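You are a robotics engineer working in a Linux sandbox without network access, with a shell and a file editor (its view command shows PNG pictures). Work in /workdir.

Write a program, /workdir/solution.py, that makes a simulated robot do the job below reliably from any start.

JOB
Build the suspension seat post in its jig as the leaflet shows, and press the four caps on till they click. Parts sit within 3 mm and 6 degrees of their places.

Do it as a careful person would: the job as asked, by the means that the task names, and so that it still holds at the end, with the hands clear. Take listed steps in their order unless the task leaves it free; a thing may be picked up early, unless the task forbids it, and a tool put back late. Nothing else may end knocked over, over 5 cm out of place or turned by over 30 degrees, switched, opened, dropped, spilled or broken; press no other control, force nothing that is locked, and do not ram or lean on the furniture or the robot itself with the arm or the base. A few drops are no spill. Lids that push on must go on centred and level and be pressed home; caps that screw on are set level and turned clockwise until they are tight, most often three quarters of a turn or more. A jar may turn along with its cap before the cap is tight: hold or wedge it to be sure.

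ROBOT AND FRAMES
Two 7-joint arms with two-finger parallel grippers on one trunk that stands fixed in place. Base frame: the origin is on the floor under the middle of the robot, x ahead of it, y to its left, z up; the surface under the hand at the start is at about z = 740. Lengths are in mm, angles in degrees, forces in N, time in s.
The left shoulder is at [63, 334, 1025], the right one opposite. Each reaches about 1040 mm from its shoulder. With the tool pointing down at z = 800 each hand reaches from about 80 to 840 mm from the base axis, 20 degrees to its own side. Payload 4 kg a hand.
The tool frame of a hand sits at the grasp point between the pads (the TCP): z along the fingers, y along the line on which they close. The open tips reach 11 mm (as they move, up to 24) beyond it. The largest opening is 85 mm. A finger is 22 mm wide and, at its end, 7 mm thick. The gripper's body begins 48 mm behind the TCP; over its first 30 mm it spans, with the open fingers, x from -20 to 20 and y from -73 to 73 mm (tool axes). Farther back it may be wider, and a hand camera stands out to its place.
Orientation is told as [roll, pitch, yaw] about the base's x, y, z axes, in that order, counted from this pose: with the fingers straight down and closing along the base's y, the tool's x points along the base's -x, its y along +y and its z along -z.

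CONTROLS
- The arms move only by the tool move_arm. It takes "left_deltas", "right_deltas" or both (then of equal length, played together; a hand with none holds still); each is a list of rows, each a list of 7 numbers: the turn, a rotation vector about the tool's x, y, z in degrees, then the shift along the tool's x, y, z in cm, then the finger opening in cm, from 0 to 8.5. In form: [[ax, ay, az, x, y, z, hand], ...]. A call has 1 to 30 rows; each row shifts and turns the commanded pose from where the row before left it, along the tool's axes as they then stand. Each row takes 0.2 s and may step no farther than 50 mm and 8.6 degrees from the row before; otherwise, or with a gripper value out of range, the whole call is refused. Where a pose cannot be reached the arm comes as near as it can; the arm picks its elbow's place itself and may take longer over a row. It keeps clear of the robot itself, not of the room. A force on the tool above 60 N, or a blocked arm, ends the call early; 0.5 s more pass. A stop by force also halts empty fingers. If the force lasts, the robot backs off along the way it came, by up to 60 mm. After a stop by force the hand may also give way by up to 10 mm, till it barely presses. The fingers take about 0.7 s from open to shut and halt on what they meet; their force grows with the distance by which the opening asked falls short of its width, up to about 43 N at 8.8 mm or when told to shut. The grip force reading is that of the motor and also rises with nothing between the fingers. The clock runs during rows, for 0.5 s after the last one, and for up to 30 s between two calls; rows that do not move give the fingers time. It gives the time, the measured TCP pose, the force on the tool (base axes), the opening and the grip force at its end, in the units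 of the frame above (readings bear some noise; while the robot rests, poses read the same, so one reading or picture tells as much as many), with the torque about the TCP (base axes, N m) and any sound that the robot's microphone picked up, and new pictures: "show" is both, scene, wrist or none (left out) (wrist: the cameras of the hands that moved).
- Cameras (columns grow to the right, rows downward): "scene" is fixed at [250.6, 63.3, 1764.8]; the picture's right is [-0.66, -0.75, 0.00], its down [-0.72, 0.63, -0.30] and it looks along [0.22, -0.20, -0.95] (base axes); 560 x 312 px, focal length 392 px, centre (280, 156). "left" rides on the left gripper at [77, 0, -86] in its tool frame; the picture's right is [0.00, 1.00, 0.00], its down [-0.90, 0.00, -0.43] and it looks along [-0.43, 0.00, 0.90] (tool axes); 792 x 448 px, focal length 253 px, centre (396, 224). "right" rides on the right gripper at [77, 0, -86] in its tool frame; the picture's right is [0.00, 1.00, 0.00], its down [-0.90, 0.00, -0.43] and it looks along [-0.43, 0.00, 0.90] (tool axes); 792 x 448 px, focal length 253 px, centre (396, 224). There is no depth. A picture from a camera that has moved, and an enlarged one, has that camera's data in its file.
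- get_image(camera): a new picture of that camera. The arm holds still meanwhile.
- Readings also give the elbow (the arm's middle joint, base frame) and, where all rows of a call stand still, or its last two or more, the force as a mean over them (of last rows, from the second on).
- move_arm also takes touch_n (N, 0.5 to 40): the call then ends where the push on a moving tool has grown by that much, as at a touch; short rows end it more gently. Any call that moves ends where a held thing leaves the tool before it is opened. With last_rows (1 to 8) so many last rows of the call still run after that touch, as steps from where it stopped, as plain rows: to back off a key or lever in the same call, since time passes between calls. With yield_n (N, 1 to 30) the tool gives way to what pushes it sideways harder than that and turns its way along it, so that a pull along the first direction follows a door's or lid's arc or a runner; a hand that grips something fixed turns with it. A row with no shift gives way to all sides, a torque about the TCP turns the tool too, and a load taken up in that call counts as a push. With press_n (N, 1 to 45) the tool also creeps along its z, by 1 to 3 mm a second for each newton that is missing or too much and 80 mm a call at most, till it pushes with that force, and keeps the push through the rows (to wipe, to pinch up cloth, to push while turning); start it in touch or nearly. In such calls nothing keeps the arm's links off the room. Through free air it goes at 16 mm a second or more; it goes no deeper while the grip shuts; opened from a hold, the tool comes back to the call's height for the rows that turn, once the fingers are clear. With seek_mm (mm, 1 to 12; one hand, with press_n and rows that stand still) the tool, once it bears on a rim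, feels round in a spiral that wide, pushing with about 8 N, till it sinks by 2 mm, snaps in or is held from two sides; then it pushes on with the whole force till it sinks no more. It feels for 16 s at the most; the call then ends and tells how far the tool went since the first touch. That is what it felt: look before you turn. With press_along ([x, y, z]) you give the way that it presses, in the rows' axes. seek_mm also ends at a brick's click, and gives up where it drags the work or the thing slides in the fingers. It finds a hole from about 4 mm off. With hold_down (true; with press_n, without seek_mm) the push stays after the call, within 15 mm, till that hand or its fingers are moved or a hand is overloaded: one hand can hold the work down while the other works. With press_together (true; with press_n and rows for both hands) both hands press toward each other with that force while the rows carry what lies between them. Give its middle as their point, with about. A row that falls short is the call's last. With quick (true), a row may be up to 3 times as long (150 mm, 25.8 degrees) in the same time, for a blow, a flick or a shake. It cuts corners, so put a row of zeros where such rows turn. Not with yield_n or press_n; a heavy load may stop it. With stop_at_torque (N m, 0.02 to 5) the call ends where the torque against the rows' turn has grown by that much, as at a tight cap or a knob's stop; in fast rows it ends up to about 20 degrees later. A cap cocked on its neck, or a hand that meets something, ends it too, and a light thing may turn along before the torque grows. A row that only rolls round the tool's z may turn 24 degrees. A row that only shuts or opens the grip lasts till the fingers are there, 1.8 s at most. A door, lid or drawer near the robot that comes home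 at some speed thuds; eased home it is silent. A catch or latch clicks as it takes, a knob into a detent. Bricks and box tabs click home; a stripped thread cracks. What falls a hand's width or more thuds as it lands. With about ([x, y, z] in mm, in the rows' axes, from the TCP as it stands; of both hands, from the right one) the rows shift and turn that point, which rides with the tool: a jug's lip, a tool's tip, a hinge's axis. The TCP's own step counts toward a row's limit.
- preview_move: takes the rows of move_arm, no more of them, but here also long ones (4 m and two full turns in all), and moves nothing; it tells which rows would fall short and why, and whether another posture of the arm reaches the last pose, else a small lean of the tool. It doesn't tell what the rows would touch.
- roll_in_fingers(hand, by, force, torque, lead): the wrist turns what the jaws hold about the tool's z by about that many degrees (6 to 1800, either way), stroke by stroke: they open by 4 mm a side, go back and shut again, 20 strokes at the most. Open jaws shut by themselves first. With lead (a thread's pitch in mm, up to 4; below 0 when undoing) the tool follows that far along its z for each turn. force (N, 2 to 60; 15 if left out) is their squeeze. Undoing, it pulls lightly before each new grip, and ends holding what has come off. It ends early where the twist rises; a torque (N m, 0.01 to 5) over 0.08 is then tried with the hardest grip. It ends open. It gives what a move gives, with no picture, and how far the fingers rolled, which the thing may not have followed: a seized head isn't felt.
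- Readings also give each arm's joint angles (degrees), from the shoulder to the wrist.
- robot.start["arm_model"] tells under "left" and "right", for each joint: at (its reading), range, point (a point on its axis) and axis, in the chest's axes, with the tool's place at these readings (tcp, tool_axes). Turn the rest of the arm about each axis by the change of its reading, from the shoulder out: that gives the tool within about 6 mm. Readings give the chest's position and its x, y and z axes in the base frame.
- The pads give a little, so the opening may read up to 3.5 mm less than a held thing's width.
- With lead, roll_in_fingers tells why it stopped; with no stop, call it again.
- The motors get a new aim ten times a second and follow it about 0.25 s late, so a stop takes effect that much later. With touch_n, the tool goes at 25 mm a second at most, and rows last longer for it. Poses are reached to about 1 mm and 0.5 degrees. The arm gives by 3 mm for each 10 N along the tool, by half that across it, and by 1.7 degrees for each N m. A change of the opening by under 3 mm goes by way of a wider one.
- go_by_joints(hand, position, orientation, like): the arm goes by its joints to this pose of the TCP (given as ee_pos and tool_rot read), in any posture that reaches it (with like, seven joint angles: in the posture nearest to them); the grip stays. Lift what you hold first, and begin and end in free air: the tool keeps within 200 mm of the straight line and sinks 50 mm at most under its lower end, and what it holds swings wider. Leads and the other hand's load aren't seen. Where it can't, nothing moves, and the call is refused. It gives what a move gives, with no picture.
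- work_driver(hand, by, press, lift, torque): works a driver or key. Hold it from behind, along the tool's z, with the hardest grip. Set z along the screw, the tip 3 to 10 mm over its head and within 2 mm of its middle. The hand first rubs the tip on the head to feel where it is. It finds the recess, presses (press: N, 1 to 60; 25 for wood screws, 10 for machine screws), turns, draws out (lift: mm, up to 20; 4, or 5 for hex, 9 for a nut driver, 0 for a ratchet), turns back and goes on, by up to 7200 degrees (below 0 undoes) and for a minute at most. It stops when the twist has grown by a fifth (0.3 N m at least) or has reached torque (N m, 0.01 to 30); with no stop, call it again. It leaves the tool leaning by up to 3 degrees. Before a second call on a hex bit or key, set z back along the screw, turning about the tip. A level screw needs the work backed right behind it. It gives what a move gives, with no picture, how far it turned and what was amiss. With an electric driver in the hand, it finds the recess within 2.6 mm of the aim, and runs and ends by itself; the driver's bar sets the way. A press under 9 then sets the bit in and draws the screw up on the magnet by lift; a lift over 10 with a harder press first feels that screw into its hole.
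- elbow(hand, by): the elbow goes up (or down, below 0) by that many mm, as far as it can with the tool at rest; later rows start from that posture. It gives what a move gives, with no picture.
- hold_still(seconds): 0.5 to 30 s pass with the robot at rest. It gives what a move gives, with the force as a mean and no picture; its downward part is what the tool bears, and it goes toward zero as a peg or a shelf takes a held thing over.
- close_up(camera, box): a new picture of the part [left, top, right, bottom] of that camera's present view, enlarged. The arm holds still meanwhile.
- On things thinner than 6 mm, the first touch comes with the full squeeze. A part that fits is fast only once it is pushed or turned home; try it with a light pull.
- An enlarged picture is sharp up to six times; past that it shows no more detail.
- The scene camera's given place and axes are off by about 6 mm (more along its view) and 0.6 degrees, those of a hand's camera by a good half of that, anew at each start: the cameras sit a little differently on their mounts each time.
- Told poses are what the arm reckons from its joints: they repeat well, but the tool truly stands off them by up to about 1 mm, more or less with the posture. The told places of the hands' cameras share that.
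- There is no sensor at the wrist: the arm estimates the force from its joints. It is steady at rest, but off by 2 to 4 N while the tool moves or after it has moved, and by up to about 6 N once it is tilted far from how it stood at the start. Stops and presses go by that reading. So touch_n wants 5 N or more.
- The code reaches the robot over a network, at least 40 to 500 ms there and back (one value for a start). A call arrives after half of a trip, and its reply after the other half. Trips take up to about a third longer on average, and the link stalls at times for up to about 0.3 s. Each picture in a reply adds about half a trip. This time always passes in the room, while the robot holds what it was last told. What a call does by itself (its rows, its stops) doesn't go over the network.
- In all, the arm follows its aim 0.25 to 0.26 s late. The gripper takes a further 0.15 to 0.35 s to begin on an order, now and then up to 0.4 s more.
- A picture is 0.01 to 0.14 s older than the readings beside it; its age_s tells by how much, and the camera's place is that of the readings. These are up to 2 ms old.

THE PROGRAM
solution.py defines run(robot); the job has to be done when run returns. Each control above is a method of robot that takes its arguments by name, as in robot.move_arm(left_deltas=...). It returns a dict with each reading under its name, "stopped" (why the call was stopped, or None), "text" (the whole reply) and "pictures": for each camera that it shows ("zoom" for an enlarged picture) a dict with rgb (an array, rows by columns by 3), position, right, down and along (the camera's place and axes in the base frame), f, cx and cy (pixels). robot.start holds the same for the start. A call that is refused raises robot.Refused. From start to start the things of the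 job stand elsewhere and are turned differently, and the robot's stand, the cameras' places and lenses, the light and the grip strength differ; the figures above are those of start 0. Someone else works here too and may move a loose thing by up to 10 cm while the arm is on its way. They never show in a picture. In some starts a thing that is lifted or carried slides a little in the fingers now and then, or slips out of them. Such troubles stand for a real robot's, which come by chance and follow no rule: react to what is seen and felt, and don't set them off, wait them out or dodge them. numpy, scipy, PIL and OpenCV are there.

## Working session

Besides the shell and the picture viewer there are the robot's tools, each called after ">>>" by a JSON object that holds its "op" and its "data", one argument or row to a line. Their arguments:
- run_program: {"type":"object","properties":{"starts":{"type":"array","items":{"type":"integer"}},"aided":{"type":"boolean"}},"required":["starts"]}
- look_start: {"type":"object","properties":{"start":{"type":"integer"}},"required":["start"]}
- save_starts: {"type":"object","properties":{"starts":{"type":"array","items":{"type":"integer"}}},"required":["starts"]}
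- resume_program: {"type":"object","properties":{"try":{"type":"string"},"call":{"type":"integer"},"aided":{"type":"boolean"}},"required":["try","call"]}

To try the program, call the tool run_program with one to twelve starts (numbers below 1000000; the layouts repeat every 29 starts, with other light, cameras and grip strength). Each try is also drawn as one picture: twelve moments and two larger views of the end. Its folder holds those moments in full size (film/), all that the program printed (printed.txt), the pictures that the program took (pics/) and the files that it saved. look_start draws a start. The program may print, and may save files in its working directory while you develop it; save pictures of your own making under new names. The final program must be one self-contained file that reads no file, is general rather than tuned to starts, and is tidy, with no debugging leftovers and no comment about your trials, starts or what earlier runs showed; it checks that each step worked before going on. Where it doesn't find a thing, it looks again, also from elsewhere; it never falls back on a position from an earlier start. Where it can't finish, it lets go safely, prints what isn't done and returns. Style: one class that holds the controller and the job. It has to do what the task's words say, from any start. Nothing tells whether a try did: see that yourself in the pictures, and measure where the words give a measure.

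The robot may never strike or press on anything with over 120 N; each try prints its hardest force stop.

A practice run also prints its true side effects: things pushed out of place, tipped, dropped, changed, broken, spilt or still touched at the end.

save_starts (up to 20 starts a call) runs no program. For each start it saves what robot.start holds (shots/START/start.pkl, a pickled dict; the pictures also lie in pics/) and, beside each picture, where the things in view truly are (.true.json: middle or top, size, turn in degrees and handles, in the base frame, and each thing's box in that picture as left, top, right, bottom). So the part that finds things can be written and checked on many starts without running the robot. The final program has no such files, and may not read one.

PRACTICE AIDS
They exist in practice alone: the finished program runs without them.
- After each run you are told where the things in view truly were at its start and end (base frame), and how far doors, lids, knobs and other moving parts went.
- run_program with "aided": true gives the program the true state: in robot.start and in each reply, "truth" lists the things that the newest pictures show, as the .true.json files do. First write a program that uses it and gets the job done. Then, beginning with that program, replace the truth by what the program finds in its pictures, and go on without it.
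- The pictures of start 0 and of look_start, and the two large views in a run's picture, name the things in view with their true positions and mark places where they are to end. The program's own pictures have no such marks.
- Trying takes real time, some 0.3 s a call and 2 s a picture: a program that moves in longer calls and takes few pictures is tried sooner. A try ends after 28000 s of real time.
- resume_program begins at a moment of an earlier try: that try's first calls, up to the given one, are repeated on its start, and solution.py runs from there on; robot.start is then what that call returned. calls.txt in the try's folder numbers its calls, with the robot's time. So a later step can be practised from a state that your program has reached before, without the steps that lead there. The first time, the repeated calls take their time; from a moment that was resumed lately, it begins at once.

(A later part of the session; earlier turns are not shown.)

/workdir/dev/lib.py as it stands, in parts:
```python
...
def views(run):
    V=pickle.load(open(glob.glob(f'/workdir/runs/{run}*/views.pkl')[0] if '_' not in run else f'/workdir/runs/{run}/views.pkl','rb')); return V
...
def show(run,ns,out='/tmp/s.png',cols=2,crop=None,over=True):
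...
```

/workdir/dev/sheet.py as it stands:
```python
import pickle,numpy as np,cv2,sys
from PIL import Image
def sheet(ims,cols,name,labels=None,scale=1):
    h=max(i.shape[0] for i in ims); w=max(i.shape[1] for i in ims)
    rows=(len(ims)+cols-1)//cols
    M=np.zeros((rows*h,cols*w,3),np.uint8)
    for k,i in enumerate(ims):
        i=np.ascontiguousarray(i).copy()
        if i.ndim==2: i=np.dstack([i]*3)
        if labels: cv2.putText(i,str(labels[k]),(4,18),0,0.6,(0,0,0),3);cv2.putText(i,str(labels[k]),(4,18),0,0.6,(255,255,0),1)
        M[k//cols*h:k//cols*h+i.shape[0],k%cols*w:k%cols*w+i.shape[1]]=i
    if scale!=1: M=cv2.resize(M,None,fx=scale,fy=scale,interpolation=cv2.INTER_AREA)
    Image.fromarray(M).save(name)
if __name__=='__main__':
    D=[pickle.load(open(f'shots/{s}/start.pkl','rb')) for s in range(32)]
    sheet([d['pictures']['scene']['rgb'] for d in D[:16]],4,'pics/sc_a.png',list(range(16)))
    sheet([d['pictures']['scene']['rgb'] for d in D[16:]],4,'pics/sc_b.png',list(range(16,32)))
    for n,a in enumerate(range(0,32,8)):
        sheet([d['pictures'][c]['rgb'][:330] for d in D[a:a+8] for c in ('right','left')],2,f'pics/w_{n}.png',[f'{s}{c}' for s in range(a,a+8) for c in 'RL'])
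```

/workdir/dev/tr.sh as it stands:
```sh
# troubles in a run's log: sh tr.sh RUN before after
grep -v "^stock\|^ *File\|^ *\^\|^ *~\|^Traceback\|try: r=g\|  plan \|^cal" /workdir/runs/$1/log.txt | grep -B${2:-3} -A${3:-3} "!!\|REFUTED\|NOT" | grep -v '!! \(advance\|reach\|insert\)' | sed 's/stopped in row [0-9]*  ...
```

```bash
cd /workdir; cat src/c_search.py
```

```text
# ---------------------------------------------------------------- the ground

CELL, CORNER, CELLS = 2., np.array([-200., -900.]), np.array([700, 900])


def height_map(bodies, under=None):
    """The height of the top of convex solids at each place, over the table or another map."""
    heights = np.full(CELLS[::-1], TABLE_Z, np.float32) if under is None else under.copy()
    above = heights.copy()
    for body in sorted(bodies, key=lambda body: body[:, 2].max()):
        hull = cv2.convexHull(np.int32((body[:, :2] - CORNER) / CELL * 8 + .5))
        cv2.fillConvexPoly(above, hull, float(body[:, 2].max()), shift=3)
    return np.maximum(heights, above)


def height_at(heights, points):
    at = np.clip((points[..., :2] - CORNER) / CELL + .5, 0, CELLS - 1).astype(int)
    return heights[at[..., 1], at[..., 0]]


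def widen(heights, by):
    size = 2 * round(abs(by) / CELL) + 1
    disc = cv2.getStructuringElement(cv2.MORPH_ELLIPSE, (size, size))
    return (cv2.dilate if by > 0 else cv2.erode)(heights, disc)


def clearance(heights, points):
    """How far points stay above the heights; below 0 where they sink in."""
    return np.min(points[..., 2] - height_at(heights, points), -1)


def settle(view, kind, T, ground):
    """Moves a pose along its line of sight until the thing rests on the ground."""
    ray = middle(kind, T) - view.camera[:3, 3]
    shifts = np.arange(-70, 70, .7)[:, None] * ray / -ray[2]
    gap = clearance(ground, np.vstack(solids(kind, T))[::3] + shifts[:, None])
    last = max(np.argmax(gap < 0) - 1, 0)
    return pose(shifts[last] + min(gap[last], .7) * ray / -ray[2]) @ T


# ---------------------------------------------------------------- finding things

SEARCH_ORDER = ['link'], ['damper'], ['post', 'cradle'], ['pin', 'cap']
SURROUNDINGS = skin(-20, 20, -20, 20, 0, 0, 4)


def find_board(views):
    """The jig's rough pose, from the green of the board and the red of the links on it."""
    x, y = np.meshgrid(np.arange(-100, 1100, 8.), np.arange(-900, 900, 8.))
    points = np.dstack([x, y, np.full(x.shape, BOARD_Z)])
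    green, red = np.zeros((2, *x.shape), np.float32)
    for view in views:
        pixels = np.float32(project(view, points)[0])
        r, g, b = np.moveaxis(np.log(cv2.blur(view.rgb, (3, 3)) + 8.), 2, 0)
        tint = g - (r + b) / 2
        tint = np.clip((tint - np.percentile(tint, 30)) / .08, 0, 1)
        green = np.maximum(green, cv2.remap(np.float32(tint), pixels, None, cv2.INTER_LINEAR))
        red = np.maximum(red, cv2.remap(np.float32(view.red), pixels, None, cv2.INTER_LINEAR))
    best = -np.inf, None
    for yaw in range(0, 360, 3):
        masks = np.zeros((2, 131, 131), np.float32)
        wider = np.add(BOARD, [-40, 40, -40, 40])
        for layer, box, value in ((0, wider, -1), (0, BOARD, 1), (0, PLATE, -1), (1, RACK, 2)):
            corners = put(pose(yaw=yaw), block(*box, 0, 0))[:4, :2]
            cv2.fillConvexPoly(masks[layer], np.int32(corners + 65 * 8), value, shift=3)
        total = sum(cv2.filter2D(image, -1, mask, borderType=cv2.BORDER_CONSTANT)
                    for image, mask in zip((green, red), masks))
        _, top, _, (column, row) = cv2.minMaxLoc(total)
        if top > best[0]:
            best = top, pose((x[row, column], y[row, column], JIG_Z), yaw)
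    return best[0] / 3000, best[1]


def find_leaflet(views, jig):
    """Score and pose of the leaflet's stand behind the board."""
    trials = []
    for view in views:
        found = [slide(view, 'leaflet', jig @ pose((x, y, TABLE_Z - JIG_Z), yaw), 25)
                 for x in range(260, 390, 40) for y in range(-60, 230, 40)
                 for yaw in range(-21, 22, 3)]
        trials += sorted(found, key=lambda trial: -trial[0])[:6]
    return max((refine(views, 'leaflet', T, (15, 15, .3, .1, .1, 4), (12, 6, 3, 2))
                for _, T in trials), key=lambda fit: fit[0])


def fit_on(views, kind, T, ground, free):
    """Refines the pose of a thing that rests on the ground, with so much freedom to lean."""
    spin = .01 if kind in ROUND and abs(T[2, 2]) > .999 else 6
    turns, axes = (free + .1, free + .1, spin), pose(yaw=angles(T)[0])
    T, rise = settle(views[0], kind, T, ground), .4 if len(views) == 1 else 3
    T = refine(views, kind, T, (3, 3, rise, *turns), (3, 1.5), axes)[1]
    if len(views) == 1:
        T = settle(views[0], kind, T, ground)
        return refine(views, kind, T, (3, 3, rise, *turns), (1.2, .6), axes)
    gap = clearance(ground, np.vstack(solids(kind, T)))
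    if abs(gap) < 4.5:
        T, rise = raised(T, -gap), .2
    T = refine(views, kind, T, (3, 3, rise, *turns), (1.5, 1.2), axes)[1]
    scores = [refine([view], kind, T, (.7, .7, .1, .1, .1, .1), (1.2, .6))[0] for view in views]
    return np.mean(scores), T


def best_fit(views, kind, at, radius, ground):
    """Score and pose of the best fit of a thing near a point, in whatever attitude."""
    shape, view, trials = SHAPES[kind], views[0], []
    near = height_at(ground, at + skin(-radius, radius, -radius, radius, 0, 0, 4))
    levels, counts = np.unique(near.round(), return_counts=True)
    lower = [np.minimum(ground, level) for level, count in zip(levels[:-1], counts)
             if count > .08 * len(near) and kind in ROUND]
    for tilt, step in shape.attitudes + (shape.leanings if np.ptp(near) > 3 else []):
        at = middle(kind, settle(view, kind, resting(kind, at, 0, tilt), ground))
        poses = [slide(view, kind, resting(kind, at, yaw, tilt), radius)
                 for yaw in range(0, 180 if kind == 'link' else 360, step)]
        poses.sort(key=lambda trial: -trial[0])
        ways = [(ground, 8)]
        if (tilt, step) in shape.attitudes:
            ways += [(under, 0) for under in [ground] + lower]
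        trials += [(rough, T, *way) for rough, T in poses[:2] for way in ways]
    least = max(.25, .65 * max(trial[0] for trial in trials))
    fits = [(-np.inf, 0, None)]
    for rough, T, under, free in trials:
        if rough > least:
            score, T = fit_on(views, kind, T, under, free)
            points = np.vstack(solids(kind, T))
            hangs = kind in ROUND and height_at(ground, middle(kind, T)) < points[:, 2].min() - 3
            doubt = .16 - .05 * len(views) if free else .1 * (hangs or clearance(ground, points) < -3)
            fits.append((score - doubt + .1 * (lean(T) > 120), score, T))
    return max(fits, key=lambda fit: fit[0])[1:]


def stands_out(view, kind, T):
    """Whether a cap is darker than what is round it, and a damper the only yellow there."""
    pixels = project(view, solids(kind, T)[0 if kind == 'post' else -1])[0]
    if (pixels < 0).any() or (pixels > view.size).any():
        return False
    body = cover(view, solids(kind, T))
    around = cover(view, solids(kind, T), max(2, int(np.sqrt(body.sum()) / 5))) & ~body
    light = view.rgb.max(2)
    if kind == 'cap':
        return np.mean(light[around] > 1.12 * np.median(light[body])) > .3
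    return kind != 'damper' or view.yellow[around].mean() < .4


def clutter(view):
    """Solids for yellow things too large to be the damper."""
    count, labels, stats, _ = cv2.connectedComponentsWithStats(np.uint8(view.yellow))
    bodies = []
    for label in np.flatnonzero(stats[1:, cv2.CC_STAT_AREA] > 300) + 1:
        hull = cv2.convexHull(cv2.findNonZero(np.uint8(labels == label)))[:, 0]
        outline = on_level(view, hull, TABLE_Z + 25)[:, :2]
        if cv2.contourArea(np.float32(outline)) > 3500:
            bodies.append(prism(outline, TABLE_Z, TABLE_Z + 60))
    return bodies


def in_holders(view, jig):
    """The pins that stand in their holders."""
    fits = [refine([view], 'pin', jig @ pose(at - 9 * UP), (1, 1, .3, .1, .1, .01))
            for at in HOLDERS]
    return [Record(kind='pin', pose=T, score=score) for score, T in fits if score > .33]


def search(view, kinds, jig, ground, known):
    """Finds things of like kinds on the table, apart from the solids known."""
    scale = view.f / norm(on_level(view, view.centre, BOARD_Z) - view.camera[:3, 3])
    rim, size = round(2.2 * scale), int(SHAPES[kinds[-1]].span * scale)
    pixels = np.dstack(np.meshgrid(*map(np.arange, view.size)))
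    x, y, _ = np.moveaxis(put(inv(jig), on_level(view, pixels, TABLE_Z)), 2, 0)
    table = (x > TABLE[0]) & (x < TABLE[1]) & (y > TABLE[2]) & (y < TABLE[3])
    lines = cover(view, [put(jig, body) for body in RIMS + FIXTURES + FENCES], rim)
    lines |= cover(view, clutter(view), 2 * rim)
    found = in_holders(view, jig) if 'pin' in kinds else []
    known = known + [body for part in found for body in solids(part.kind, part.pose)]
    view = without(view, cover(view, known, rim) | lines & (kinds[0] in ('pin', 'cap')))
    edges = view.grey & ~lines & (cv2.resize(np.max(view.clear, 0), tuple(view.size)) > .45)
    mask = {'link': view.red, 'damper': view.yellow}.get(kinds[0], edges) & table & ~view.blind
    mass = cv2.GaussianBlur(np.float32(mask), (0, 0), size / 3)
    for _ in range(20):
        _, top, _, seed = cv2.minMaxLoc(mass * ~view.blind)
        if top < .1:
            break
        cv2.circle(mass, seed, size, 0, -1)
        at = on_level(view, seed, height_at(ground, on_level(view, seed, BOARD_Z)) + 8)
        fits = []
        for kind in kinds:
            score, T = best_fit([view], kind, at, SHAPES[kind].span + 5, ground)
            if kind == 'pin' and 0 < score < .45:  # a faint pin still fills its outline with edges
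                body = cover(view, solids(kind, T))
                score = min(.45, score + .3 * (mask[body].sum() / (body.sum() + 1) - .3))
            if score > SHAPES[kind].likely and stands_out(view, kind, T):
                fits.append(Record(kind=kind, pose=T, score=score))
        if fits:
            found.append(max(fits, key=lambda part: part.score - SHAPES[part.kind].likely))
            view = without(view, cover(view, solids(found[-1].kind, found[-1].pose), rim))
    return found


def merge(parts, found):
    """Adds new findings to a list; of two at one place the clearer one stays."""
    kept = []
    for part in sorted(parts + found, key=lambda part: SHAPES[part.kind].likely - part.score):
        at = middle(part.kind, part.pose)
        if all(norm((at - middle(other.kind, other.pose))[:2]) > 16 for other in kept):
            kept.append(part)
    return kept
```

```bash
cd /workdir; grep -v "^stock\|  plan " runs/014_start22/log.txt | sed 's/stopped in row [0-9]* ([a-z]* hand): //; s/  */ /g' | cut -c1-220 | head -110
```

```text
cal left 38.8 [ 479.9 -122.4 766. ] [ 0.4 -0. -0. ]
cal right 71.6 [ 480. -121.4 766. ] [ 0.1 -0. 0. ]
 inspect pin pic 16 0.66 [ 537.3 -245.7 752.1] [-66.5 -0. 0. ] ERR [ 0.3 1.3 -0. ] tilt 0/0
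 mv 110.0 {'touch_n': 8} [536.9, -244.8, 800.8] F [0.2, -0.7, -1.3] w 23.1 
 took 111.5 9.9 [ 1.1 0. 48.5] [180. -0. 180.]
 held pin pic 17 0.52 shift [ 0. 0.2 -0. ] turn [-0. -0. -0.] ERR [-0.8 1.1 -0.6] tilt 0/0 prior ERR [-0.7 1.3 -0.6] tilt 0/0
 mv 120.3 {'touch_n': 7} [440.2, -88.2, 807.5] F [-1.4, 0.4, -1.3] w 9.9 the force on the tool changed 
DONE step 0 pin 122.9 pic 18 0.73 ERR [ 0.1 0.3 -0.1] tilt 0/0 cpu 53
 inspect pin pic 20 0.70 [ 456. -286.6 751.9] [-50.2 -0. 0. ] ERR [ 0. 0.4 -0.2] tilt 0/0
 mv 135.6 {'touch_n': 8} [456.5, -286.5, 800.9] F [-0.1, 0.6, -1.7] w 23.1 
 took 137.1 9.9 [-0.5 0. 49.1] [180. -0. 180.]
 held pin pic 21 0.51 shift [-0.3 0.1 -0. ] turn [ 0. -0. 0.] ERR [ 0.1 -0.3 -0.1] tilt 0/0 prior ERR [ 0.2 -0. -0.1] tilt 0/0
 mv 145.0 {'touch_n': 7} [489.6, -89.2, 814.0] F [-3.2, -0.8, -1.1] w 9.9 the force on the tool changed 
 held pin pic 22 0.49 shift [-0. 0. 0.] turn [ 0. -0. 0.] ERR [-0.6 -0.5 -0.1] tilt 0/0 prior ERR [-0.6 -0.5 -0.1] tilt 0/0
 mv 153.1 {'touch_n': 7} [490.1, -89.2, 814.7] F [-2.8, 0.1, -0.5] w 9.9 the force on the tool changed 
 mv 170.9 {'press_n': 12, 'seek_mm': 4} [489.8, -93.0, 806.9] F [-8.1, 11.0, 4.4] w 9.9 ['the right tool went since the first touch: [0.1, -4.0, -0.9]']
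NOT step 1 pin 177.4 pic 24 0.26 ERR [-2.9 4.3 -1.1] tilt 0/11 cpu 57
 !! advance 177.4 the pin is not in its place
NOT step 1 pin 182.3 pic 26 0.18 ERR [-2.9 4.3 -1.1] tilt 0/11 cpu 57
DONE step 0 pin 183.9 pic 27 0.74 ERR [-0.9 1.3 -0.1] tilt 0/0 cpu 57
 search_near 190.6 None
 inspect pin pic 30 0.70 [ 593.1 -139.1 752.1] [-100.5 -0. 0. ] ERR [ 0.1 0.9 -0. ] tilt 0/0
 mv 212.2 {'touch_n': 8} [593.3, -138.4, 801.0] F [-0.5, -1.0, -0.5] w 22.4 
 took 213.6 9.9 [ 0.4 0. 48.8] [180. -0. 180.]
 held pin pic 31 0.34 shift [-0. 0.1 -0. ] turn [-0. -0. 0.] ERR [ 0.1 -0.1 -0.5] tilt 0/0 prior ERR [ 0.2 -0. -0.5] tilt 0/0
 mv 220.8 {'touch_n': 7} [493.1, -91.2, 821.8] F [-0.4, -0.3, -2.0] w 9.9 the force on the tool changed 
 held pin pic 32 0.46 shift [ 2. 0. -8.3] turn [-0.1 -9.1 -0. ] ERR [ 1.9 -0.4 3.2] tilt 9/7 prior ERR [ 0.2 0.6 -5.1] tilt 0/7
 mv 228.7 {'touch_n': 7} [489.1, -86.4, 813.4] F [-2.4, -0.6, 2.3] w 9.9 the force on the tool changed 
 mv 245.8 {'press_n': 12, 'seek_mm': 4} [488.5, -73.4, 807.0] F [-2.4, 2.5, 3.5] w 9.9 ['the right tool went since the first touch: [-1.2, 13.4, -6.3]']
 held pin pic 33 0.40 shift [10.1 0.6 3.5] turn [ -0.2 -12.8 -0.1] ERR [10.8 -6.6 -6. ] tilt 12/4 prior ERR [ 2. -0.8 -4.2] tilt 0/4
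 mv 253.0 {'touch_n': 7} [474.5, -80.5, 811.8] F [-2.3, 0.7, 0.3] w 9.9 the force on the tool changed 
 mv 270.1 {'press_n': 12, 'seek_mm': 4} [472.6, -83.6, 812.3] F [1.5, -1.3, 6.9] w 9.9 ['the right tool went since the first touch: [-1.8, -2.8, 0.8]']
 !! insert 270.9 the pin does not go into its place
 !! advance 270.9 the pin does not go into its place
 mv 277.3 {'touch_n': 6} [584.9, -129.1, 792.3] F [-1.0, -2.0, -0.9] w 9.9 
 set_down 280.0 None
 put_back 280.0 None
 inspect pin pic 34 0.70 [ 583.7 -127.3 752. ] [-96.8 -0. 0. ] ERR [ 0.7 0.7 -0.1] tilt 0/0
 inspect pin pic 35 0.73 [ 584.1 -127.9 752.1] [-23.9 -0. 0. ] ERR [ 1.1 0.1 -0. ] tilt 0/0
 mv 304.2 {'touch_n': 8} [584.0, -127.5, 800.2] F [0.2, 1.6, 0.2] w 23.1 
 took 305.7 9.9 [ 0.3 0. 48.1] [180. -0. 180.]
 held pin pic 36 0.44 shift [ 0.2 -0.3 -0. ] turn [-0. 0. -0.] ERR [ 0.2 -0.2 -0.3] tilt 0/0 prior ERR [-0.1 0.1 -0.3] tilt 0/0
 mv 312.1 {'touch_n': 7} [490.3, -91.8, 824.3] F [-0.6, -0.6, 0.8] w 9.9 the force on the tool changed 
 held pin pic 37 0.53 shift [-7.3 -0.7 8.6] turn [-0.4 1.1 0. ] ERR [ 2.5 6.3 -10.3] tilt 1/5 prior ERR [-0.1 -0.6 -1.7] tilt 0/5
 mv 318.7 {'touch_n': 7} [487.1, -97.4, 823.5] F [0.3, -0.5, -0.1] w 9.9 the force on the tool changed 
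 mv 333.5 {'press_n': 12, 'seek_mm': 4} [480.7, -105.0, 812.5] F [-0.3, 0.0, 2.3] w 9.9 it sank and bears again, or is ['the left tool went since the first touch: [-6.7, -7.1, -11.0]']
NOT step 1 pin 339.2 pic 39 0.20 ERR [ 8.8 14.4 -7.1] tilt 0/0 cpu 77
 !! advance 339.2 the pin is not in its place
NOT step 1 pin 344.1 pic 41 0.10 ERR [ 8.8 14.4 -7.1] tilt 0/0 cpu 78
DONE step 0 pin 345.6 pic 42 0.74 ERR [-0.2 0.1 -1.1] tilt 0/3 cpu 78
 search_near 351.7 None
 inspect pin pic 45 0.76 [ 480.5 -105.2 766.1] [64.7 -0. 0. ] ERR [ 0.5 -0.2 -0. ] tilt 0/0
 mv 373.1 {'touch_n': 8} [480.8, -104.0, 814.5] F [0.1, 0.1, 0.4] w 23.7 
 took 374.5 9.9 [ 0. 0. 48.4] [180. -0. 180.]
 held pin pic 46 0.45 shift [-0.2 -0.3 0. ] turn [-0. -0. 0.] ERR [-0.2 0.5 -0.1] tilt 0/1 prior ERR [-0.1 0.1 -0.1] tilt 0/1
 mv 381.9 {'touch_n': 7} [490.7, -92.0, 826.2] F [-0.3, -0.1, 1.0] w 9.9 the force on the tool changed 
 held pin pic 47 0.43 shift [-0. -0.1 0. ] turn [-0. -0. 0.] ERR [-0.3 0.1 -0.6] tilt 0/0 prior ERR [-0.4 -0. -0.6] tilt 0/0
 mv 388.8 {'touch_n': 7} [490.4, -91.8, 826.2] F [-0.2, -0.4, 0.6] w 9.9 the force on the tool changed 
 mv 406.0 {'press_n': 12, 'seek_mm': 4} [490.1, -92.8, 825.3] F [1.5, 0.8, 8.5] w 9.9 ['the left tool went since the first touch: [-0.2, -0.9, -0.7]']
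 held pin pic 48 0.56 shift [ 0.5 -0. -0.4] turn [-0.1 4. 0. ] ERR [ 0.3 0.4 -0. ] tilt 4/4 prior ERR [-0.2 0.4 -0.4] tilt 0/4
 mv 413.6 {'touch_n': 7} [492.0, -92.2, 826.0] F [-1.8, 1.7, 0.9] w 9.9 the force on the tool changed 
 mv 430.8 {'press_n': 12, 'seek_mm': 4} [492.3, -92.4, 825.4] F [1.0, -0.3, 7.7] w 9.9 ['the left tool went since the first touch: [0.7, -0.1, -0.5]']
 !! insert 432.1 the pin does not go into its place
 !! advance 432.1 the pin does not go into its place
 mv 437.6 {'touch_n': 6} [480.0, -105.8, 814.9] F [-0.4, -0.4, 1.3] w 9.9 the force on the tool changed 
 set_down 441.2 None
 put_back 441.2 None
 inspect pin pic 49 0.76 [ 483.8 -106.7 766. ] [31.3 -0. 0. ] ERR [-0.2 -0.7 -0.1] tilt 0/0
 mv 448.1 {'touch_n': 8} [483.8, -106.5, 814.4] F [-1.3, -0.4, 1.0] w 22.4 
 took 449.6 9.9 [ 0.1 0. 48.5] [180. -0. 180.]
 held pin pic 50 0.46 shift [-0.1 -0.3 -0. ] turn [-0. -0. 0.] ERR [0.2 0.5 0. ] tilt 0/0 prior ERR [0. 0.2 0. ] tilt 0/0
 mv 455.8 {'touch_n': 7} [490.5, -91.9, 826.3] F [-1.2, 0.7, 0.4] w 9.9 the force on the tool changed 
 held pin pic 51 0.48 shift [-0. -0.1 0. ] turn [-0. -0. 0.] ERR [-0.3 0.1 -0.7] tilt 0/0 prior ERR [-0.4 -0. -0.7] tilt 0/0
 mv 463.2 {'touch_n': 7} [490.2, -91.8, 826.5] F [-0.5, 0.6, 1.7] w 9.9 the force on the tool changed 
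 mv 480.5 {'press_n': 12, 'seek_mm': 4} [489.2, -92.2, 826.1] F [0.0, 0.6, 6.7] w 9.9 ['the left tool went since the first touch: [-1.2, -0.2, -0.1]']
 held pin pic 52 0.48 shift [-0. -0. 0.] turn [-0. -0. -0.] ERR [ 0.1 0.3 -0.1] tilt 0/0 prior ERR [ 0.1 0.3 -0.1] tilt 0/0
 mv 488.4 {'touch_n': 7} [489.9, -92.2, 826.4] F [0.4, -0.2, 1.8] w 9.9 the force on the tool changed 
 mv 505.7 {'press_n': 12, 'seek_mm': 4} [490.1, -91.4, 825.9] F [-1.3, -1.4, 7.8] w 9.9 ['the left tool went since the first touch: [-0.1, 0.9, 0.0]']
 !! insert 506.9 the pin does not go into its place
 !! advance 506.9 the pin does not go into its place
 mv 512.1 {'touch_n': 6} [483.2, -107.2, 814.5] F [-0.4, 0.6, 5.5] w 9.9 
 set_down 515.3 None
 put_back 515.3 None
 inspect pin pic 53 0.72 [ 483.2 -106.9 766. ] [-27.7 -0. 0. ] ERR [ 0.2 0.1 -0.1] tilt 0/0
 mv 523.0 {'touch_n': 8} [483.7, -106.1, 815.3] F [0.1, 0.3, 0.1] w 23.1 
 took 524.5 9.9 [ 1.1 0. 49.5] [180. -0. 180.]
 held pin pic 54 0.52 shift [-0.1 -0.4 -0. ] turn [ 0. 0. -0.] ERR [ 0.1 0.3 -0.1] tilt 0/0 prior ERR [-0.2 0.3 -0.1] tilt 0/0
 mv 530.0 {'touch_n': 7} [490.6, -90.6, 827.3] F [0.8, -0.6, 0.7] w 9.9 the force on the tool changed 
 held pin pic 55 0.49 shift [-0. -0.1 -0. ] turn [-0. 0. 0.] ERR [ 0.8 -0.6 -0.4] tilt 0/0 prior ERR [ 0.7 -0.5 -0.4] tilt 0/0
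 mv 536.6 {'touch_n': 7} [490.2, -90.4, 827.3] F [0.9, -0.3, 1.0] w 9.9 the force on the tool changed 
 mv 553.9 {'press_n': 12, 'seek_mm': 4} [491.8, -89.5, 827.0] F [-0.3, -0.5, 8.0] w 9.9 ['the left tool went since the first touch: [1.2, 1.0, -0.2]']
 held pin pic 56 0.47 shift [-0. -0. -0.] turn [-0. 0. 0.] ERR [ 0.9 -0.3 -0.3] tilt 0/0 prior ERR [ 0.9 -0.3 -0.3] tilt 0/0
 mv 561.2 {'touch_n': 7} [490.1, -89.9, 827.2] F [-0.2, 1.0, -0.8] w 9.9 the force on the tool changed 
 mv 578.5 {'press_n': 12, 'seek_mm': 4} [491.2, -89.2, 827.1] F [1.3, -1.6, 8.0] w 9.9 ['the left tool went since the first touch: [1.2, 0.9, -0.2]']
 !! insert 579.7 the pin does not go into its place
 !! advance 579.7 the pin does not go into its place
 mv 585.3 {'touch_n': 6} [482.9, -105.1, 815.5] F [1.0, 0.9, -0.2] w 9.9 the force on the tool changed 
 set_down 588.7 None
 put_back 588.7 None
 inspect pin pic 57 0.73 [ 482.6 -106.5 766.1] [-35.5 -0. 0. ] ERR [-0.4 -0.5 -0. ] tilt 0/0
 mv 595.5 {'touch_n': 8} [482.5, -105.6, 814.2] F [1.3, 0.3, -0.1] w 22.4 
 took 596.8 9.9 [ 0.3 0. 48.6] [180. -0. 180.]
 held pin pic 58 0.44 shift [-0.8 -0.4 -0. ] turn [-0. -0. -0.] ERR [-0.1 -0.4 -1. ] tilt 0/0 prior ERR [-1. -0.4 -1. ] tilt 0/0
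 mv 603.2 {'touch_n': 7} [489.0, -91.6, 826.2] F [-1.5, 0.5, 1.1] w 9.9 the force on the tool changed 
 held pin pic 59 0.47 shift [-0.1 -0.1 -0. ] turn [-0. 0. 0.] ERR [ 0.9 -0.5 -0.2] tilt 0/0 prior ERR [ 0.8 -0.4 -0.2] tilt 0/0
 mv 611.5 {'touch_n': 7} [490.2, -91.6, 826.1] F [-0.1, -0.5, 1.6] w 9.9 the force on the tool changed 
 mv 628.7 {'press_n': 12, 'seek_mm': 4} [490.4, -91.0, 826.1] F [-0.7, -1.4, 7.4] w 9.9 ['the left tool went since the first touch: [0.2, 0.9, -0.1]']
 held pin pic 60 0.43 shift [-0. -0. -0.] turn [-0. 0. -0.] ERR [ 0.9 0.1 -1. ] tilt 0/0 prior ERR [ 0.9 0.1 -1. ] tilt 0/0
 mv 637.0 {'touch_n': 7} [489.3, -91.2, 826.1] F [-1.1, 0.3, 1.6] w 9.9 the force on the tool changed 
 mv 650.5 {'press_n': 12, 'seek_mm': 4} [504.7, -87.1, 814.7] F [0.2, 0.9, 1.6] w 9.9 it sank and bears again, or is ['the left tool went since the first touch: [14.9, 4.2, -11.2]']
```

```bash
cd /workdir/dev; python -c "
from lib import *
show('014_start22',[21,22,23,24,28,29],cols=2,over=False)
V=views('014_start22')
for t in V[21]['truth']: print(t)
"; cd ..; sh dev/tr.sh 014_start4 4 4 | tail -90
```

```text
{'name': 'pivot pin', 'centre': [490.0, -90.0, 805.0], 'size': [18.0, 18.0, 51.0], 'yaw': 22.0, 'tilt': 0, 'foot_top_z': [780.0, 831.0]}
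{'name': 'red link', 'centre': [535.0, -325.0, 763.0], 'size': [90.0, 20.0, 5.0], 'yaw': -90.0, 'tilt': 0, 'foot_top_z': [761.0, 766.0]}
{'name': 'pivot pin', 'centre': [741.0, -338.0, 765.0], 'size': [18.0, 18.0, 51.0], 'yaw': 78.0, 'tilt': 0, 'foot_top_z': [740.0, 791.0]}
{'name': 'red link', 'centre': [580.0, -325.0, 763.0], 'size': [90.0, 20.0, 5.0], 'yaw': -90.0, 'tilt': 0, 'foot_top_z': [761.0, 766.0]}
{'name': 'pivot pin', 'centre': [593.0, -140.0, 777.0], 'size': [18.0, 18.0, 51.0], 'yaw': -3.0, 'tilt': 0, 'foot_top_z': [752.0, 803.0]}
{'name': 'red link', 'centre': [625.0, -325.0, 763.0], 'size': [90.0, 20.0, 5.0], 'yaw': -90.0, 'tilt': 0, 'foot_top_z': [761.0, 766.0]}
{'name': 'pivot pin', 'centre': [441.0, -90.0, 784.0], 'size': [18.0, 18.0, 51.0], 'yaw': 24.0, 'tilt': 0, 'foot_top_z': [759.0, 810.0]}
{'name': 'red link', 'centre': [670.0, -325.0, 763.0], 'size': [90.0, 20.0, 5.0], 'yaw': -90.0, 'tilt': 0, 'foot_top_z': [761.0, 766.0]}
{'name': 'seat post', 'centre': [630.0, 25.0, 773.0], 'size': [268.0, 72.0, 27.0], 'yaw': -90.0, 'tilt': 0, 'foot_top_z': [760.0, 787.0]}
{'name': 'saddle cradle', 'centre': [630.0, -190.0, 773.0], 'size': [50.0, 72.0, 25.0], 'yaw': 90.0, 'tilt': 0, 'foot_top_z': [761.0, 786.0]}
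{'name': 'rubber damper', 'centre': [720.0, 225.0, 752.0], 'size': [38.0, 38.0, 24.0], 'yaw': -176.0, 'tilt': 0, 'foot_top_z': [740.0, 764.0]}
{'name': 'pin cap', 'centre': [390.0, 84.0, 758.0], 'size': [18.0, 18.0, 13.0], 'yaw': 130.0, 'tilt': 0, 'foot_top_z': [752.0, 765.0]}
{'name': 'pin cap', 'centre': [439.0, 341.0, 746.0], 'size': [18.0, 18.0, 13.0], 'yaw': 55.0, 'tilt': 0, 'foot_top_z': [740.0, 753.0]}
{'name': 'pin cap', 'centre': [337.0, -42.0, 746.0], 'size': [18.0, 18.0, 13.0], 'yaw': 142.0, 'tilt': 180, 'foot_top_z': [740.0, 753.0]}
{'name': 'pin cap', 'centre': [755.0, 130.0, 746.0], 'size': [18.0, 18.0, 13.0], 'yaw': -126.0, 'tilt': 0, 'foot_top_z': [740.0, 753.0]}
{'name': 'post jig', 'centre': [480.0, -32.0, 768.0], 'size': [315.0, 120.0, 32.0], 'yaw': -90.0, 'tilt': 0, 'foot_top_z': [752.0, 784.0]}
 search_near 1163.7 None
 search_near 1171.2 None
 search_near 1179.5 None
 search_near 1187.1 None
--
 search_near 1266.5 None
 search_near 1275.9 None
 search_near 1283.8 None
 search_near 1291.1 None
 !! choose 1291.1 no loose link is to be found
 search_near 1298.8 None
 search_near 1306.6 None
 search_near 1315.0 None
 search_near 1322.6 None
--
 search_near 1401.0 None
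 search_near 1409.2 None
 search_near 1417.2 None
 search_near 1424.8 None
 !! choose 1424.8 no loose link is to be found
 search_near 1432.8 None
 search_near 1440.3 None
 search_near 1448.4 None
 search_near 1456.3 None
--
 search_near 1536.2 None
 search_near 1544.1 None
 search_near 1551.7 None
 search_near 1559.6 None
 !! choose 1559.6 no loose link is to be found
 search_near 1567.2 None
 search_near 1575.2 None
 search_near 1583.8 None
 search_near 1591.4 None
--
 search_near 1669.6 None
 search_near 1678.4 None
 search_near 1686.8 None
 search_near 1694.5 None
 !! choose 1694.5 no loose link is to be found
 search_near 1702.0 None
 search_near 1709.5 None
 search_near 1718.3 None
 search_near 1725.9 None
--
 search_near 1805.0 None
 search_near 1813.1 None
 search_near 1821.0 None
 search_near 1828.6 None
 !! choose 1828.6 no loose link is to be found
 search_near 1836.7 None
 search_near 1845.0 None
 search_near 1853.6 None
 search_near 1861.4 None
--
 search_near 1941.7 None
 search_near 1949.9 None
 search_near 1958.8 None
 search_near 1966.8 None
 !! choose 1966.8 no loose link is to be found
 search_near 1974.7 None
 search_near 1982.8 None
 search_near 1991.4 None
 search_near 1999.3 None
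--
 search_near 2082.1 None
 search_near 2090.0 None
 search_near 2097.8 None
 search_near 2105.4 None
 !! choose 2105.4 no loose link is to be found
 search_near 2113.2 None
 search_near 2121.4 None
 search_near 2130.0 None
 search_near 2137.8 None
--
 search_near 2218.0 None
 search_near 2226.4 None
 search_near 2234.4 None
 search_near 2242.5 None
 !! choose 2242.5 no loose link is to be found
 search_near 2250.4 None
 search_near 2258.1 None
 search_near 2266.8 None
 search_near 2274.5 None
--
 search_near 2354.7 None
 search_near 2362.8 None
 search_near 2370.6 None
 search_near 2378.0 None
 !! choose 2378.0 no loose link is to be found
```

View /tmp/s.png

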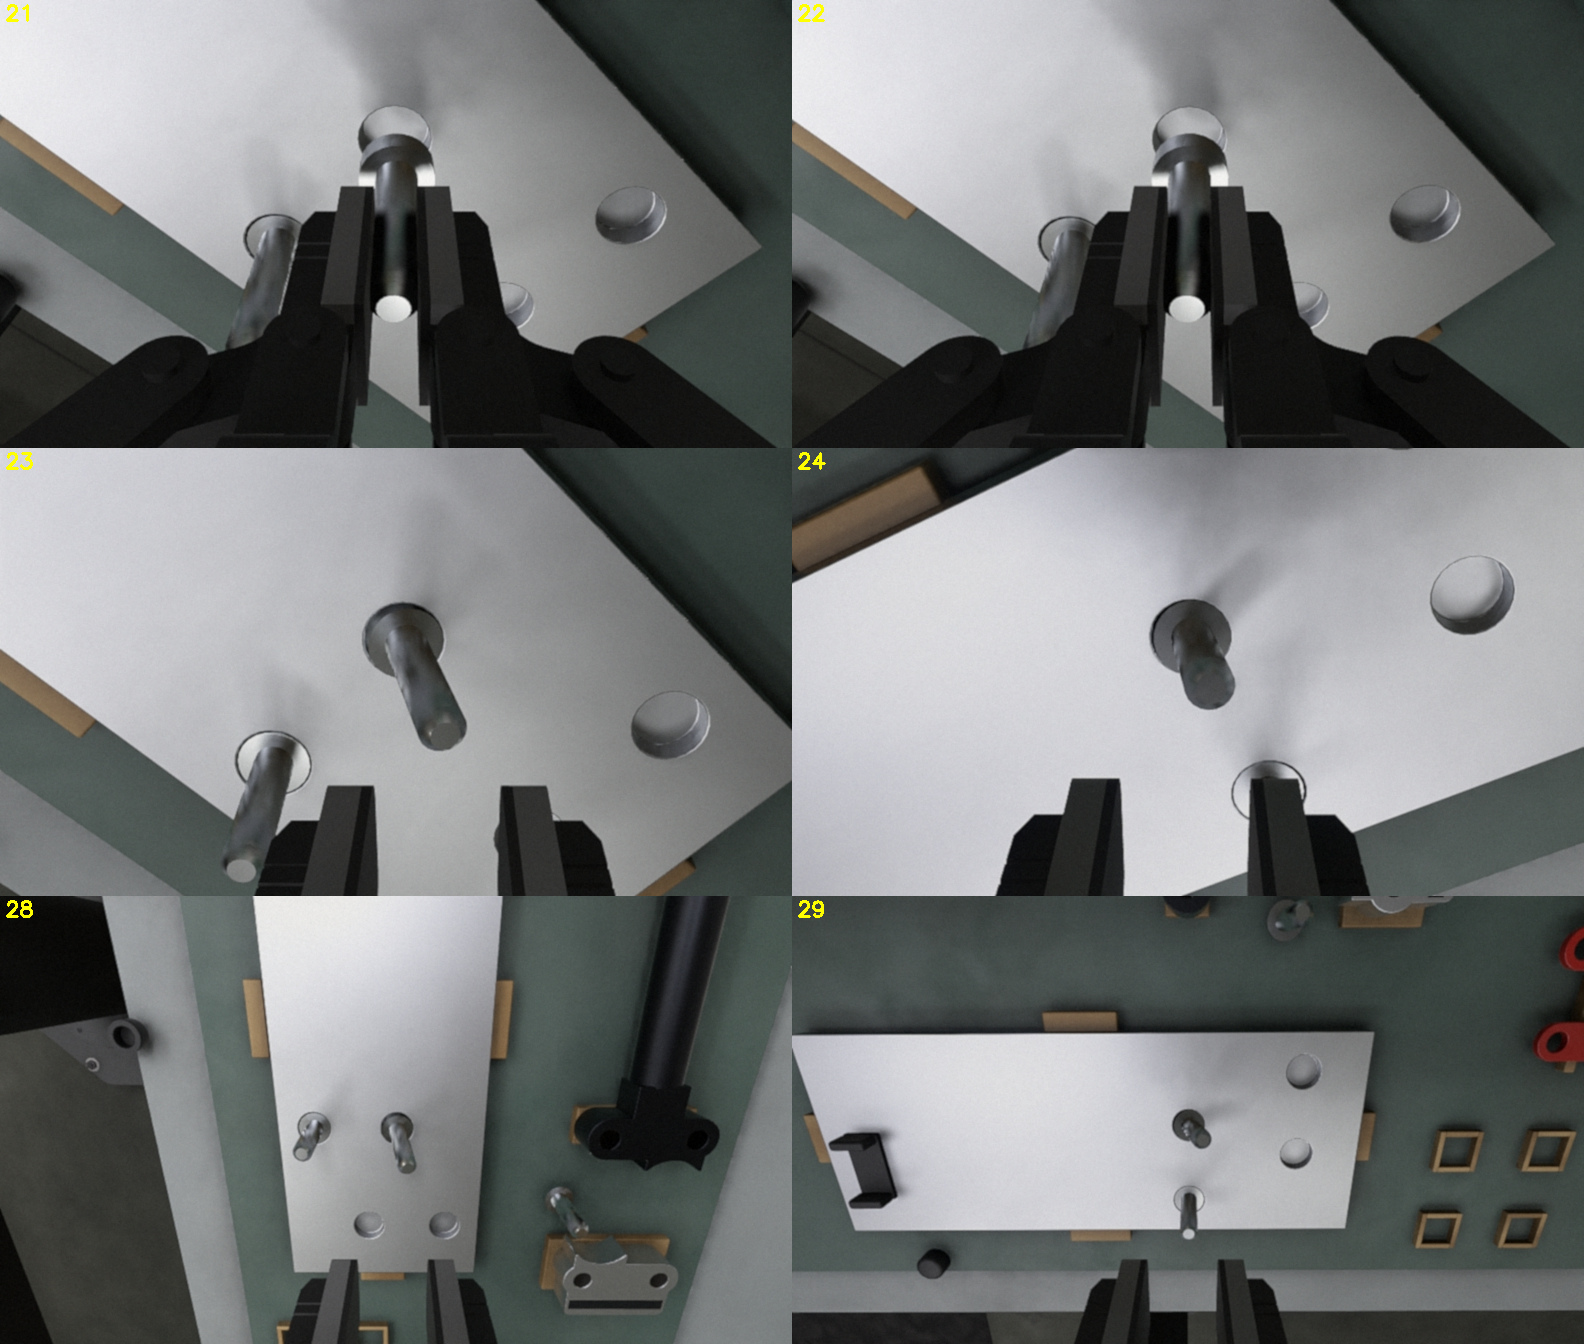

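```bash
cd /workdir; grep -v "^stock\|  plan " runs/014_start4/log.txt | sed 's/stopped in row [0-9]* ([a-z]* hand): //; s/  */ /g' | cut -c1-200 | awk '/DONE step 8/{p=1} p' | grep -v "search_near" | head -70
```

```text
DONE step 8 damper 462.1 pic 59 0.75 ERR [ 0.7 -0.9 -0.2] tilt 0/0 cpu 93
 inspect link pic 60 0.77 [ 570.7 -225.7 761.5] [ 0.3 -0. 0.1] ERR [ 0.7 -0.7 0.5] tilt 0/0
 inspect link pic 61 0.86 [ 569.2 -225. 761.5] [-0.1 0. -0.1] ERR [-0.8 0. 0.5] tilt 0/0
 mv 485.9 {'touch_n': 8} [568.9, -224.2, 786.3] F [0.4, -0.9, -1.2] w 33.5 
 took 487.2 19.5 [-0.7 0. 24.9] [-90. -0. 180.]
 mv 490.8 {} [360.7, -22.6, 849.4] F [1.1, -1.2, -0.5] w 0.0 the held thing left the tool 
 !! reach 490.8 the link slipped out of the fingers
 !! insert 490.8 the link slipped out of the fingers
 !! advance 490.8 the link slipped out of the fingers
NOT step 9 link 495.0 pic 63 0.05 ERR [-23.6 7.5 -1. ] tilt 0/0 cpu 95
 inspect link pic 66 0.78 [ 524.2 -225.5 760.9] [-0.2 -0. 0. ] ERR [-0.8 -0.5 -0.1] tilt 0/0
 mv 516.0 {'touch_n': 8} [524.2, -225.9, 785.4] F [1.1, -0.2, 0.1] w 32.8 
 took 517.2 19.5 [-0.6 0. 24.1] [-90. -0. 180.]
 held link pic 67 0.76 shift [-0.1 -0.1 -0.1] turn [-0. -0.1 0.1] ERR [-0.8 0.3 -0.9] tilt 0/0 prior ERR [-0.8 0.1 -1. ] tilt 0/0
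 mv 524.8 {'touch_n': 7} [355.8, -24.1, 825.3] F [0.6, -0.6, 0.4] w 19.5 the force on the tool changed 
 held link pic 68 0.75 shift [-0. -0. -0.] turn [-0. -0.1 0. ] ERR [-0.3 -1.3 -0.9] tilt 0/0 prior ERR [-0.3 -1.3 -1. ] tilt 0/0
 mv 531.1 {'touch_n': 7} [355.9, -23.6, 824.9] F [0.5, -1.3, 1.8] w 19.5 the force on the tool changed 
 mv 548.0 {'press_n': 12, 'seek_mm': 4} [358.0, -24.9, 825.2] F [-4.0, 5.0, 6.8] w 19.5 ['the right tool went since the first touch: [2.4, -1.5, 0.4]']
 held link pic 69 0.77 shift [-0.5 0. -0.1] turn [-0. -0.1 -0. ] ERR [-0.1 -1.1 -0.4] tilt 0/1 prior ERR [ 0.1 -1.6 -0.5] tilt 0/1
 mv 554.3 {'touch_n': 7} [356.6, -24.1, 825.0] F [0.2, 0.2, 2.1] w 19.5 the force on the tool changed 
 mv 571.3 {'press_n': 12, 'seek_mm': 4} [357.2, -25.4, 824.8] F [-1.4, -1.3, 9.2] w 19.5 ['the right tool went since the first touch: [0.8, -1.2, 0.1]']
 !! insert 572.6 the link does not go into its place
 !! advance 572.6 the link does not go into its place
 mv 580.0 {'touch_n': 6} [525.0, -225.8, 784.6] F [-0.6, -1.2, 0.7] w 19.5 the force on the tool change 
 set_down 583.3 None
 put_back 583.3 None
 inspect link pic 70 0.85 [ 524.8 -223.8 761.5] [-0.6 0. -0.1] ERR [-1.2 0.2 0.5] tilt 0/0
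 mv 593.9 {'touch_n': 8} [524.3, -224.1, 785.6] F [0.9, 0.4, -0.8] w 33.3 
 took 595.2 19.5 [ 0.4 0. 25.3] [-90. -0. 180.]
 held link pic 71 0.73 shift [ 0.1 0.1 -0. ] turn [ 0. -0.1 0.1] ERR [-0.9 -0. 0.2] tilt 0/1 prior ERR [-0.9 -0.2 0.1] tilt 0/1
 mv 602.1 {'touch_n': 7} [355.5, -22.9, 826.5] F [0.0, -2.3, -0.6] w 19.5 the force on the tool changed 
 held link pic 72 0.75 shift [-0.1 0. -0.1] turn [-0. -0.1 0. ] ERR [-0.7 -0.6 0. ] tilt 0/1 prior ERR [-0.8 -0.5 -0. ] tilt 0/1
 mv 608.4 {'touch_n': 7} [355.1, -23.0, 825.9] F [0.8, -0.8, -0.2] w 19.5 the force on the tool changed 
 mv 625.6 {'press_n': 12, 'seek_mm': 4} [356.8, -23.4, 825.1] F [0.6, -2.3, 7.3] w 19.5 ['the right tool went since the first touch: [1.7, -0.5, -0.7]']
 held link pic 73 0.58 shift [-0.4 -0. -0.1] turn [-0. -0.1 0. ] ERR [-0.5 -0.2 -1. ] tilt 0/4 prior ERR [-0.6 0.1 -1.1] tilt 0/4
 mv 632.5 {'touch_n': 7} [355.6, -23.3, 824.8] F [-0.3, -0.9, 1.0] w 19.5 the force on the tool changed 
 mv 649.5 {'press_n': 12, 'seek_mm': 4} [358.3, -24.8, 825.6] F [-5.0, 7.7, 5.0] w 19.5 ['the right tool went since the first touch: [2.7, -1.6, 0.8]']
 !! insert 650.8 the link does not go into its place
 !! advance 650.8 the link does not go into its place
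 mv 657.2 {'touch_n': 6} [524.5, -224.2, 785.6] F [0.5, -1.1, 5.5] w 19.5 
 set_down 660.3 None
 put_back 660.3 None
 inspect link pic 74 0.84 [ 524.7 -224. 761.5] [-0.6 0. -0.1] ERR [-0.3 0. 0.5] tilt 0/0
 mv 665.6 {'touch_n': 8} [524.7, -224.6, 785.3] F [0.4, -0.9, 0.1] w 33.5 
 took 667.0 19.5 [ 0.4 0. 24.3] [-90. -0. 180.]
 held link pic 75 0.74 shift [1.3 0.1 2.1] turn [ 0.1 -0.5 0.1] ERR [-0.5 0.2 -0.5] tilt 0/0 prior ERR [-0.1 -1. 1.6] tilt 0/0
 mv 675.4 {'touch_n': 7} [356.7, -23.8, 828.6] F [-0.1, -0.6, 2.0] w 0.0 the force on the tool changed 
 !! insert 675.4 the link slipped out of the fingers
 !! advance 675.4 the link slipped out of the fingers
DONE step 9 link 676.6 pic 76 0.58 ERR [-0.6 -0.5 -4. ] tilt 0/12 cpu 103
NOT step 10 link 681.1 pic 78 0.08 ERR [18.4 14.4 -1. ] tilt 0/0 cpu 104
 REFUTED cap pic 82 0.21 [440.5 -49.8 805.3] [ -0.1 88.1 180. ] ERR [ 138.2 -329.8 46.6] tilt 92/0
 !! choose 887.4 no loose link is to be found
 !! advance 887.4 no loose link is to be found
 !! choose 1022.1 no loose link is to be found
 !! advance 1022.1 no loose link is to be found
 !! choose 1156.2 no loose link is to be found
 !! advance 1156.2 no loose link is to be found
 !! choose 1291.1 no loose link is to be found
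 !! advance 1291.1 no loose link is to be found
 !! choose 1424.8 no loose link is to be found
 !! advance 1424.8 no loose link is to be found
 !! choose 1559.6 no loose link is to be found
 !! advance 1559.6 no loose link is to be found
 !! choose 1694.5 no loose link is to be found
 !! advance 1694.5 no loose link is to be found
 !! choose 1828.6 no loose link is to be found
 !! advance 1828.6 no loose link is to be found
 !! choose 1966.8 no loose link is to be found
 !! advance 1966.8 no loose link is to be found
```

```bash
cd /workdir; grep -h "seek_mm" runs/01[1-4]_*/log.txt | wc -l; for r in runs/01[1-4]_*; do echo $r $(grep -c "seek_mm" $r/log.txt) $(grep -c "held" $r/log.txt) $(grep -c "^DONE" $r/log.txt) $(grep -c "slipped" $r/log.txt); done
```

```text
48
runs/011_start29
runs/011_start33
runs/011_start37
runs/011_start40
runs/011_start41
runs/011_start43
runs/011_start45
runs/011_start51
runs/011_start52
runs/011_start53
runs/011_start54
runs/011_start57
runs/012_start1 2 17 14 0
runs/012_start29 0 19 15 0
runs/012_start37 0 4 3 0
runs/012_start56 0 3 3 0
runs/013_start1 1 16 15 0
runs/013_start12 0 13 12 0
runs/013_start23 0 11 11 0
runs/013_start25 0 15 11 0
runs/013_start27 0 19 15 6
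runs/013_start4 0 19 14 0
runs/013_start8 0 20 15 3
runs/013_start9 0 16 15 3
runs/014_start11 0 18 15 0
runs/014_start12 0 21 15 5
runs/014_start14 0 17 15 0
runs/014_start16 0 17 15 0
runs/014_start20 1 23 15 0
runs/014_start21 0 18 15 0
runs/014_start22 40 65 10 0
runs/014_start23 0 17 15 3
runs/014_start25 0 22 15 0
runs/014_start4 4 21 10 11grep: runs/011_start29/log.txt: No such file or directory
grep: runs/011_start29/log.txt: No such file or directory
grep: runs/011_start29/log.txt: No such file or directory
grep: runs/011_start29/log.txt: No such file or directory
grep: runs/011_start33/log.txt: No such file or directory
grep: runs/011_start33/log.txt: No such file or directory
grep: runs/011_start33/log.txt: No such file or directory
grep: runs/011_start33/log.txt: No such file or directory
grep: runs/011_start37/log.txt: No such file or directory
grep: runs/011_start37/log.txt: No such file or directory
grep: runs/011_start37/log.txt: No such file or directory
grep: runs/011_start37/log.txt: No such file or directory
grep: runs/011_start40/log.txt: No such file or directory
grep: runs/011_start40/log.txt: No such file or directory
grep: runs/011_start40/log.txt: No such file or directory
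grep: runs/011_start40/log.txt: No such file or directory
grep: runs/011_start41/log.txt: No such file or directory
grep: runs/011_start41/log.txt: No such file or directory
grep: runs/011_start41/log.txt: No such file or directory
grep: runs/011_start41/log.txt: No such file or directory
grep: runs/011_start43/log.txt: No such file or directory
grep: runs/011_start43/log.txt: No such file or directory
grep: runs/011_start43/log.txt: No such file or directory
grep: runs/011_start43/log.txt: No such file or directory
grep: runs/011_start45/log.txt: No such file or directory
grep: runs/011_start45/log.txt: No such file or directory
grep: runs/011_start45/log.txt: No such file or directory
grep: runs/011_start45/log.txt: No such file or directory
grep: runs/011_start51/log.txt: No such file or directory
grep: runs/011_start51/log.txt: No such file or directory
grep: runs/011_start51/log.txt: No such file or directory
grep: runs/011_start51/log.txt: No such file or directory
grep: runs/011_start52/log.txt: No such file or directory
grep: runs/011_start52/log.txt: No such file or directory
grep: runs/011_start52/log.txt: No such file or directory
grep: runs/011_start52/log.txt: No such file or directory
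grep: runs/011_start53/log.txt: No such file or directory
grep: runs/011_start53/log.txt: No such file or directory
grep: runs/011_start53/log.txt: No such file or directory
grep: runs/011_start53/log.txt: No such file or directory
grep: runs/011_start54/log.txt: No such file or directory
grep: runs/011_start54/log.txt: No such file or directory
grep: runs/011_start54/log.txt: No such file or directory
grep: runs/011_start54/log.txt: No such file or directory
grep: runs/011_start57/log.txt: No such file or directory
grep: runs/011_start57/log.txt: No such file or directory
grep: runs/011_start57/log.txt: No such file or directory
grep: runs/011_start57/log.txt: No such file or directory
```

```bash
cd /workdir/dev; python -c "
from lib import *
show('014_start4',[62,64,65,67,76,79],cols=2,over=False)
V=views('014_start4')
for n in (62,76,79):
  for t in V[n]['truth']: 
    if t['name']=='red link': print(n,t)
"
```

```text
62 {'name': 'red link', 'centre': [357.0, -22.0, 769.0], 'size': [90.0, 20.0, 5.0], 'yaw': -65.0, 'tilt': 0, 'foot_top_z': [766.0, 771.0]}
62 {'name': 'red link', 'centre': [405.0, -22.0, 769.0], 'size': [90.0, 20.0, 5.0], 'yaw': -65.0, 'tilt': 0, 'foot_top_z': [766.0, 771.0]}
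62 {'name': 'red link', 'centre': [525.0, -225.0, 763.0], 'size': [90.0, 20.0, 5.0], 'yaw': -90.0, 'tilt': 0, 'foot_top_z': [761.0, 766.0]}
62 {'name': 'red link', 'centre': [379.0, -30.0, 799.0], 'size': [90.0, 20.0, 5.0], 'yaw': -68.0, 'tilt': 0, 'foot_top_z': [796.0, 801.0]}
76 {'name': 'red link', 'centre': [357.0, -23.0, 769.0], 'size': [90.0, 20.0, 5.0], 'yaw': -64.0, 'tilt': 0, 'foot_top_z': [766.0, 771.0]}
76 {'name': 'red link', 'centre': [404.0, -22.0, 769.0], 'size': [90.0, 20.0, 5.0], 'yaw': -64.0, 'tilt': 0, 'foot_top_z': [766.0, 771.0]}
76 {'name': 'red link', 'centre': [356.0, -22.0, 802.0], 'size': [90.0, 20.0, 5.0], 'yaw': -65.0, 'tilt': 12, 'foot_top_z': [797.0, 806.0]}
76 {'name': 'red link', 'centre': [385.0, -37.0, 799.0], 'size': [90.0, 20.0, 5.0], 'yaw': -65.0, 'tilt': 0, 'foot_top_z': [796.0, 801.0]}
79 {'name': 'red link', 'centre': [357.0, -23.0, 769.0], 'size': [90.0, 20.0, 5.0], 'yaw': -64.0, 'tilt': 0, 'foot_top_z': [766.0, 771.0]}
79 {'name': 'red link', 'centre': [404.0, -22.0, 769.0], 'size': [90.0, 20.0, 5.0], 'yaw': -64.0, 'tilt': 0, 'foot_top_z': [766.0, 771.0]}
79 {'name': 'red link', 'centre': [356.0, -22.0, 802.0], 'size': [90.0, 20.0, 5.0], 'yaw': -65.0, 'tilt': 12, 'foot_top_z': [797.0, 806.0]}
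79 {'name': 'red link', 'centre': [385.0, -37.0, 799.0], 'size': [90.0, 20.0, 5.0], 'yaw': -65.0, 'tilt': 0, 'foot_top_z': [796.0, 801.0]}
```

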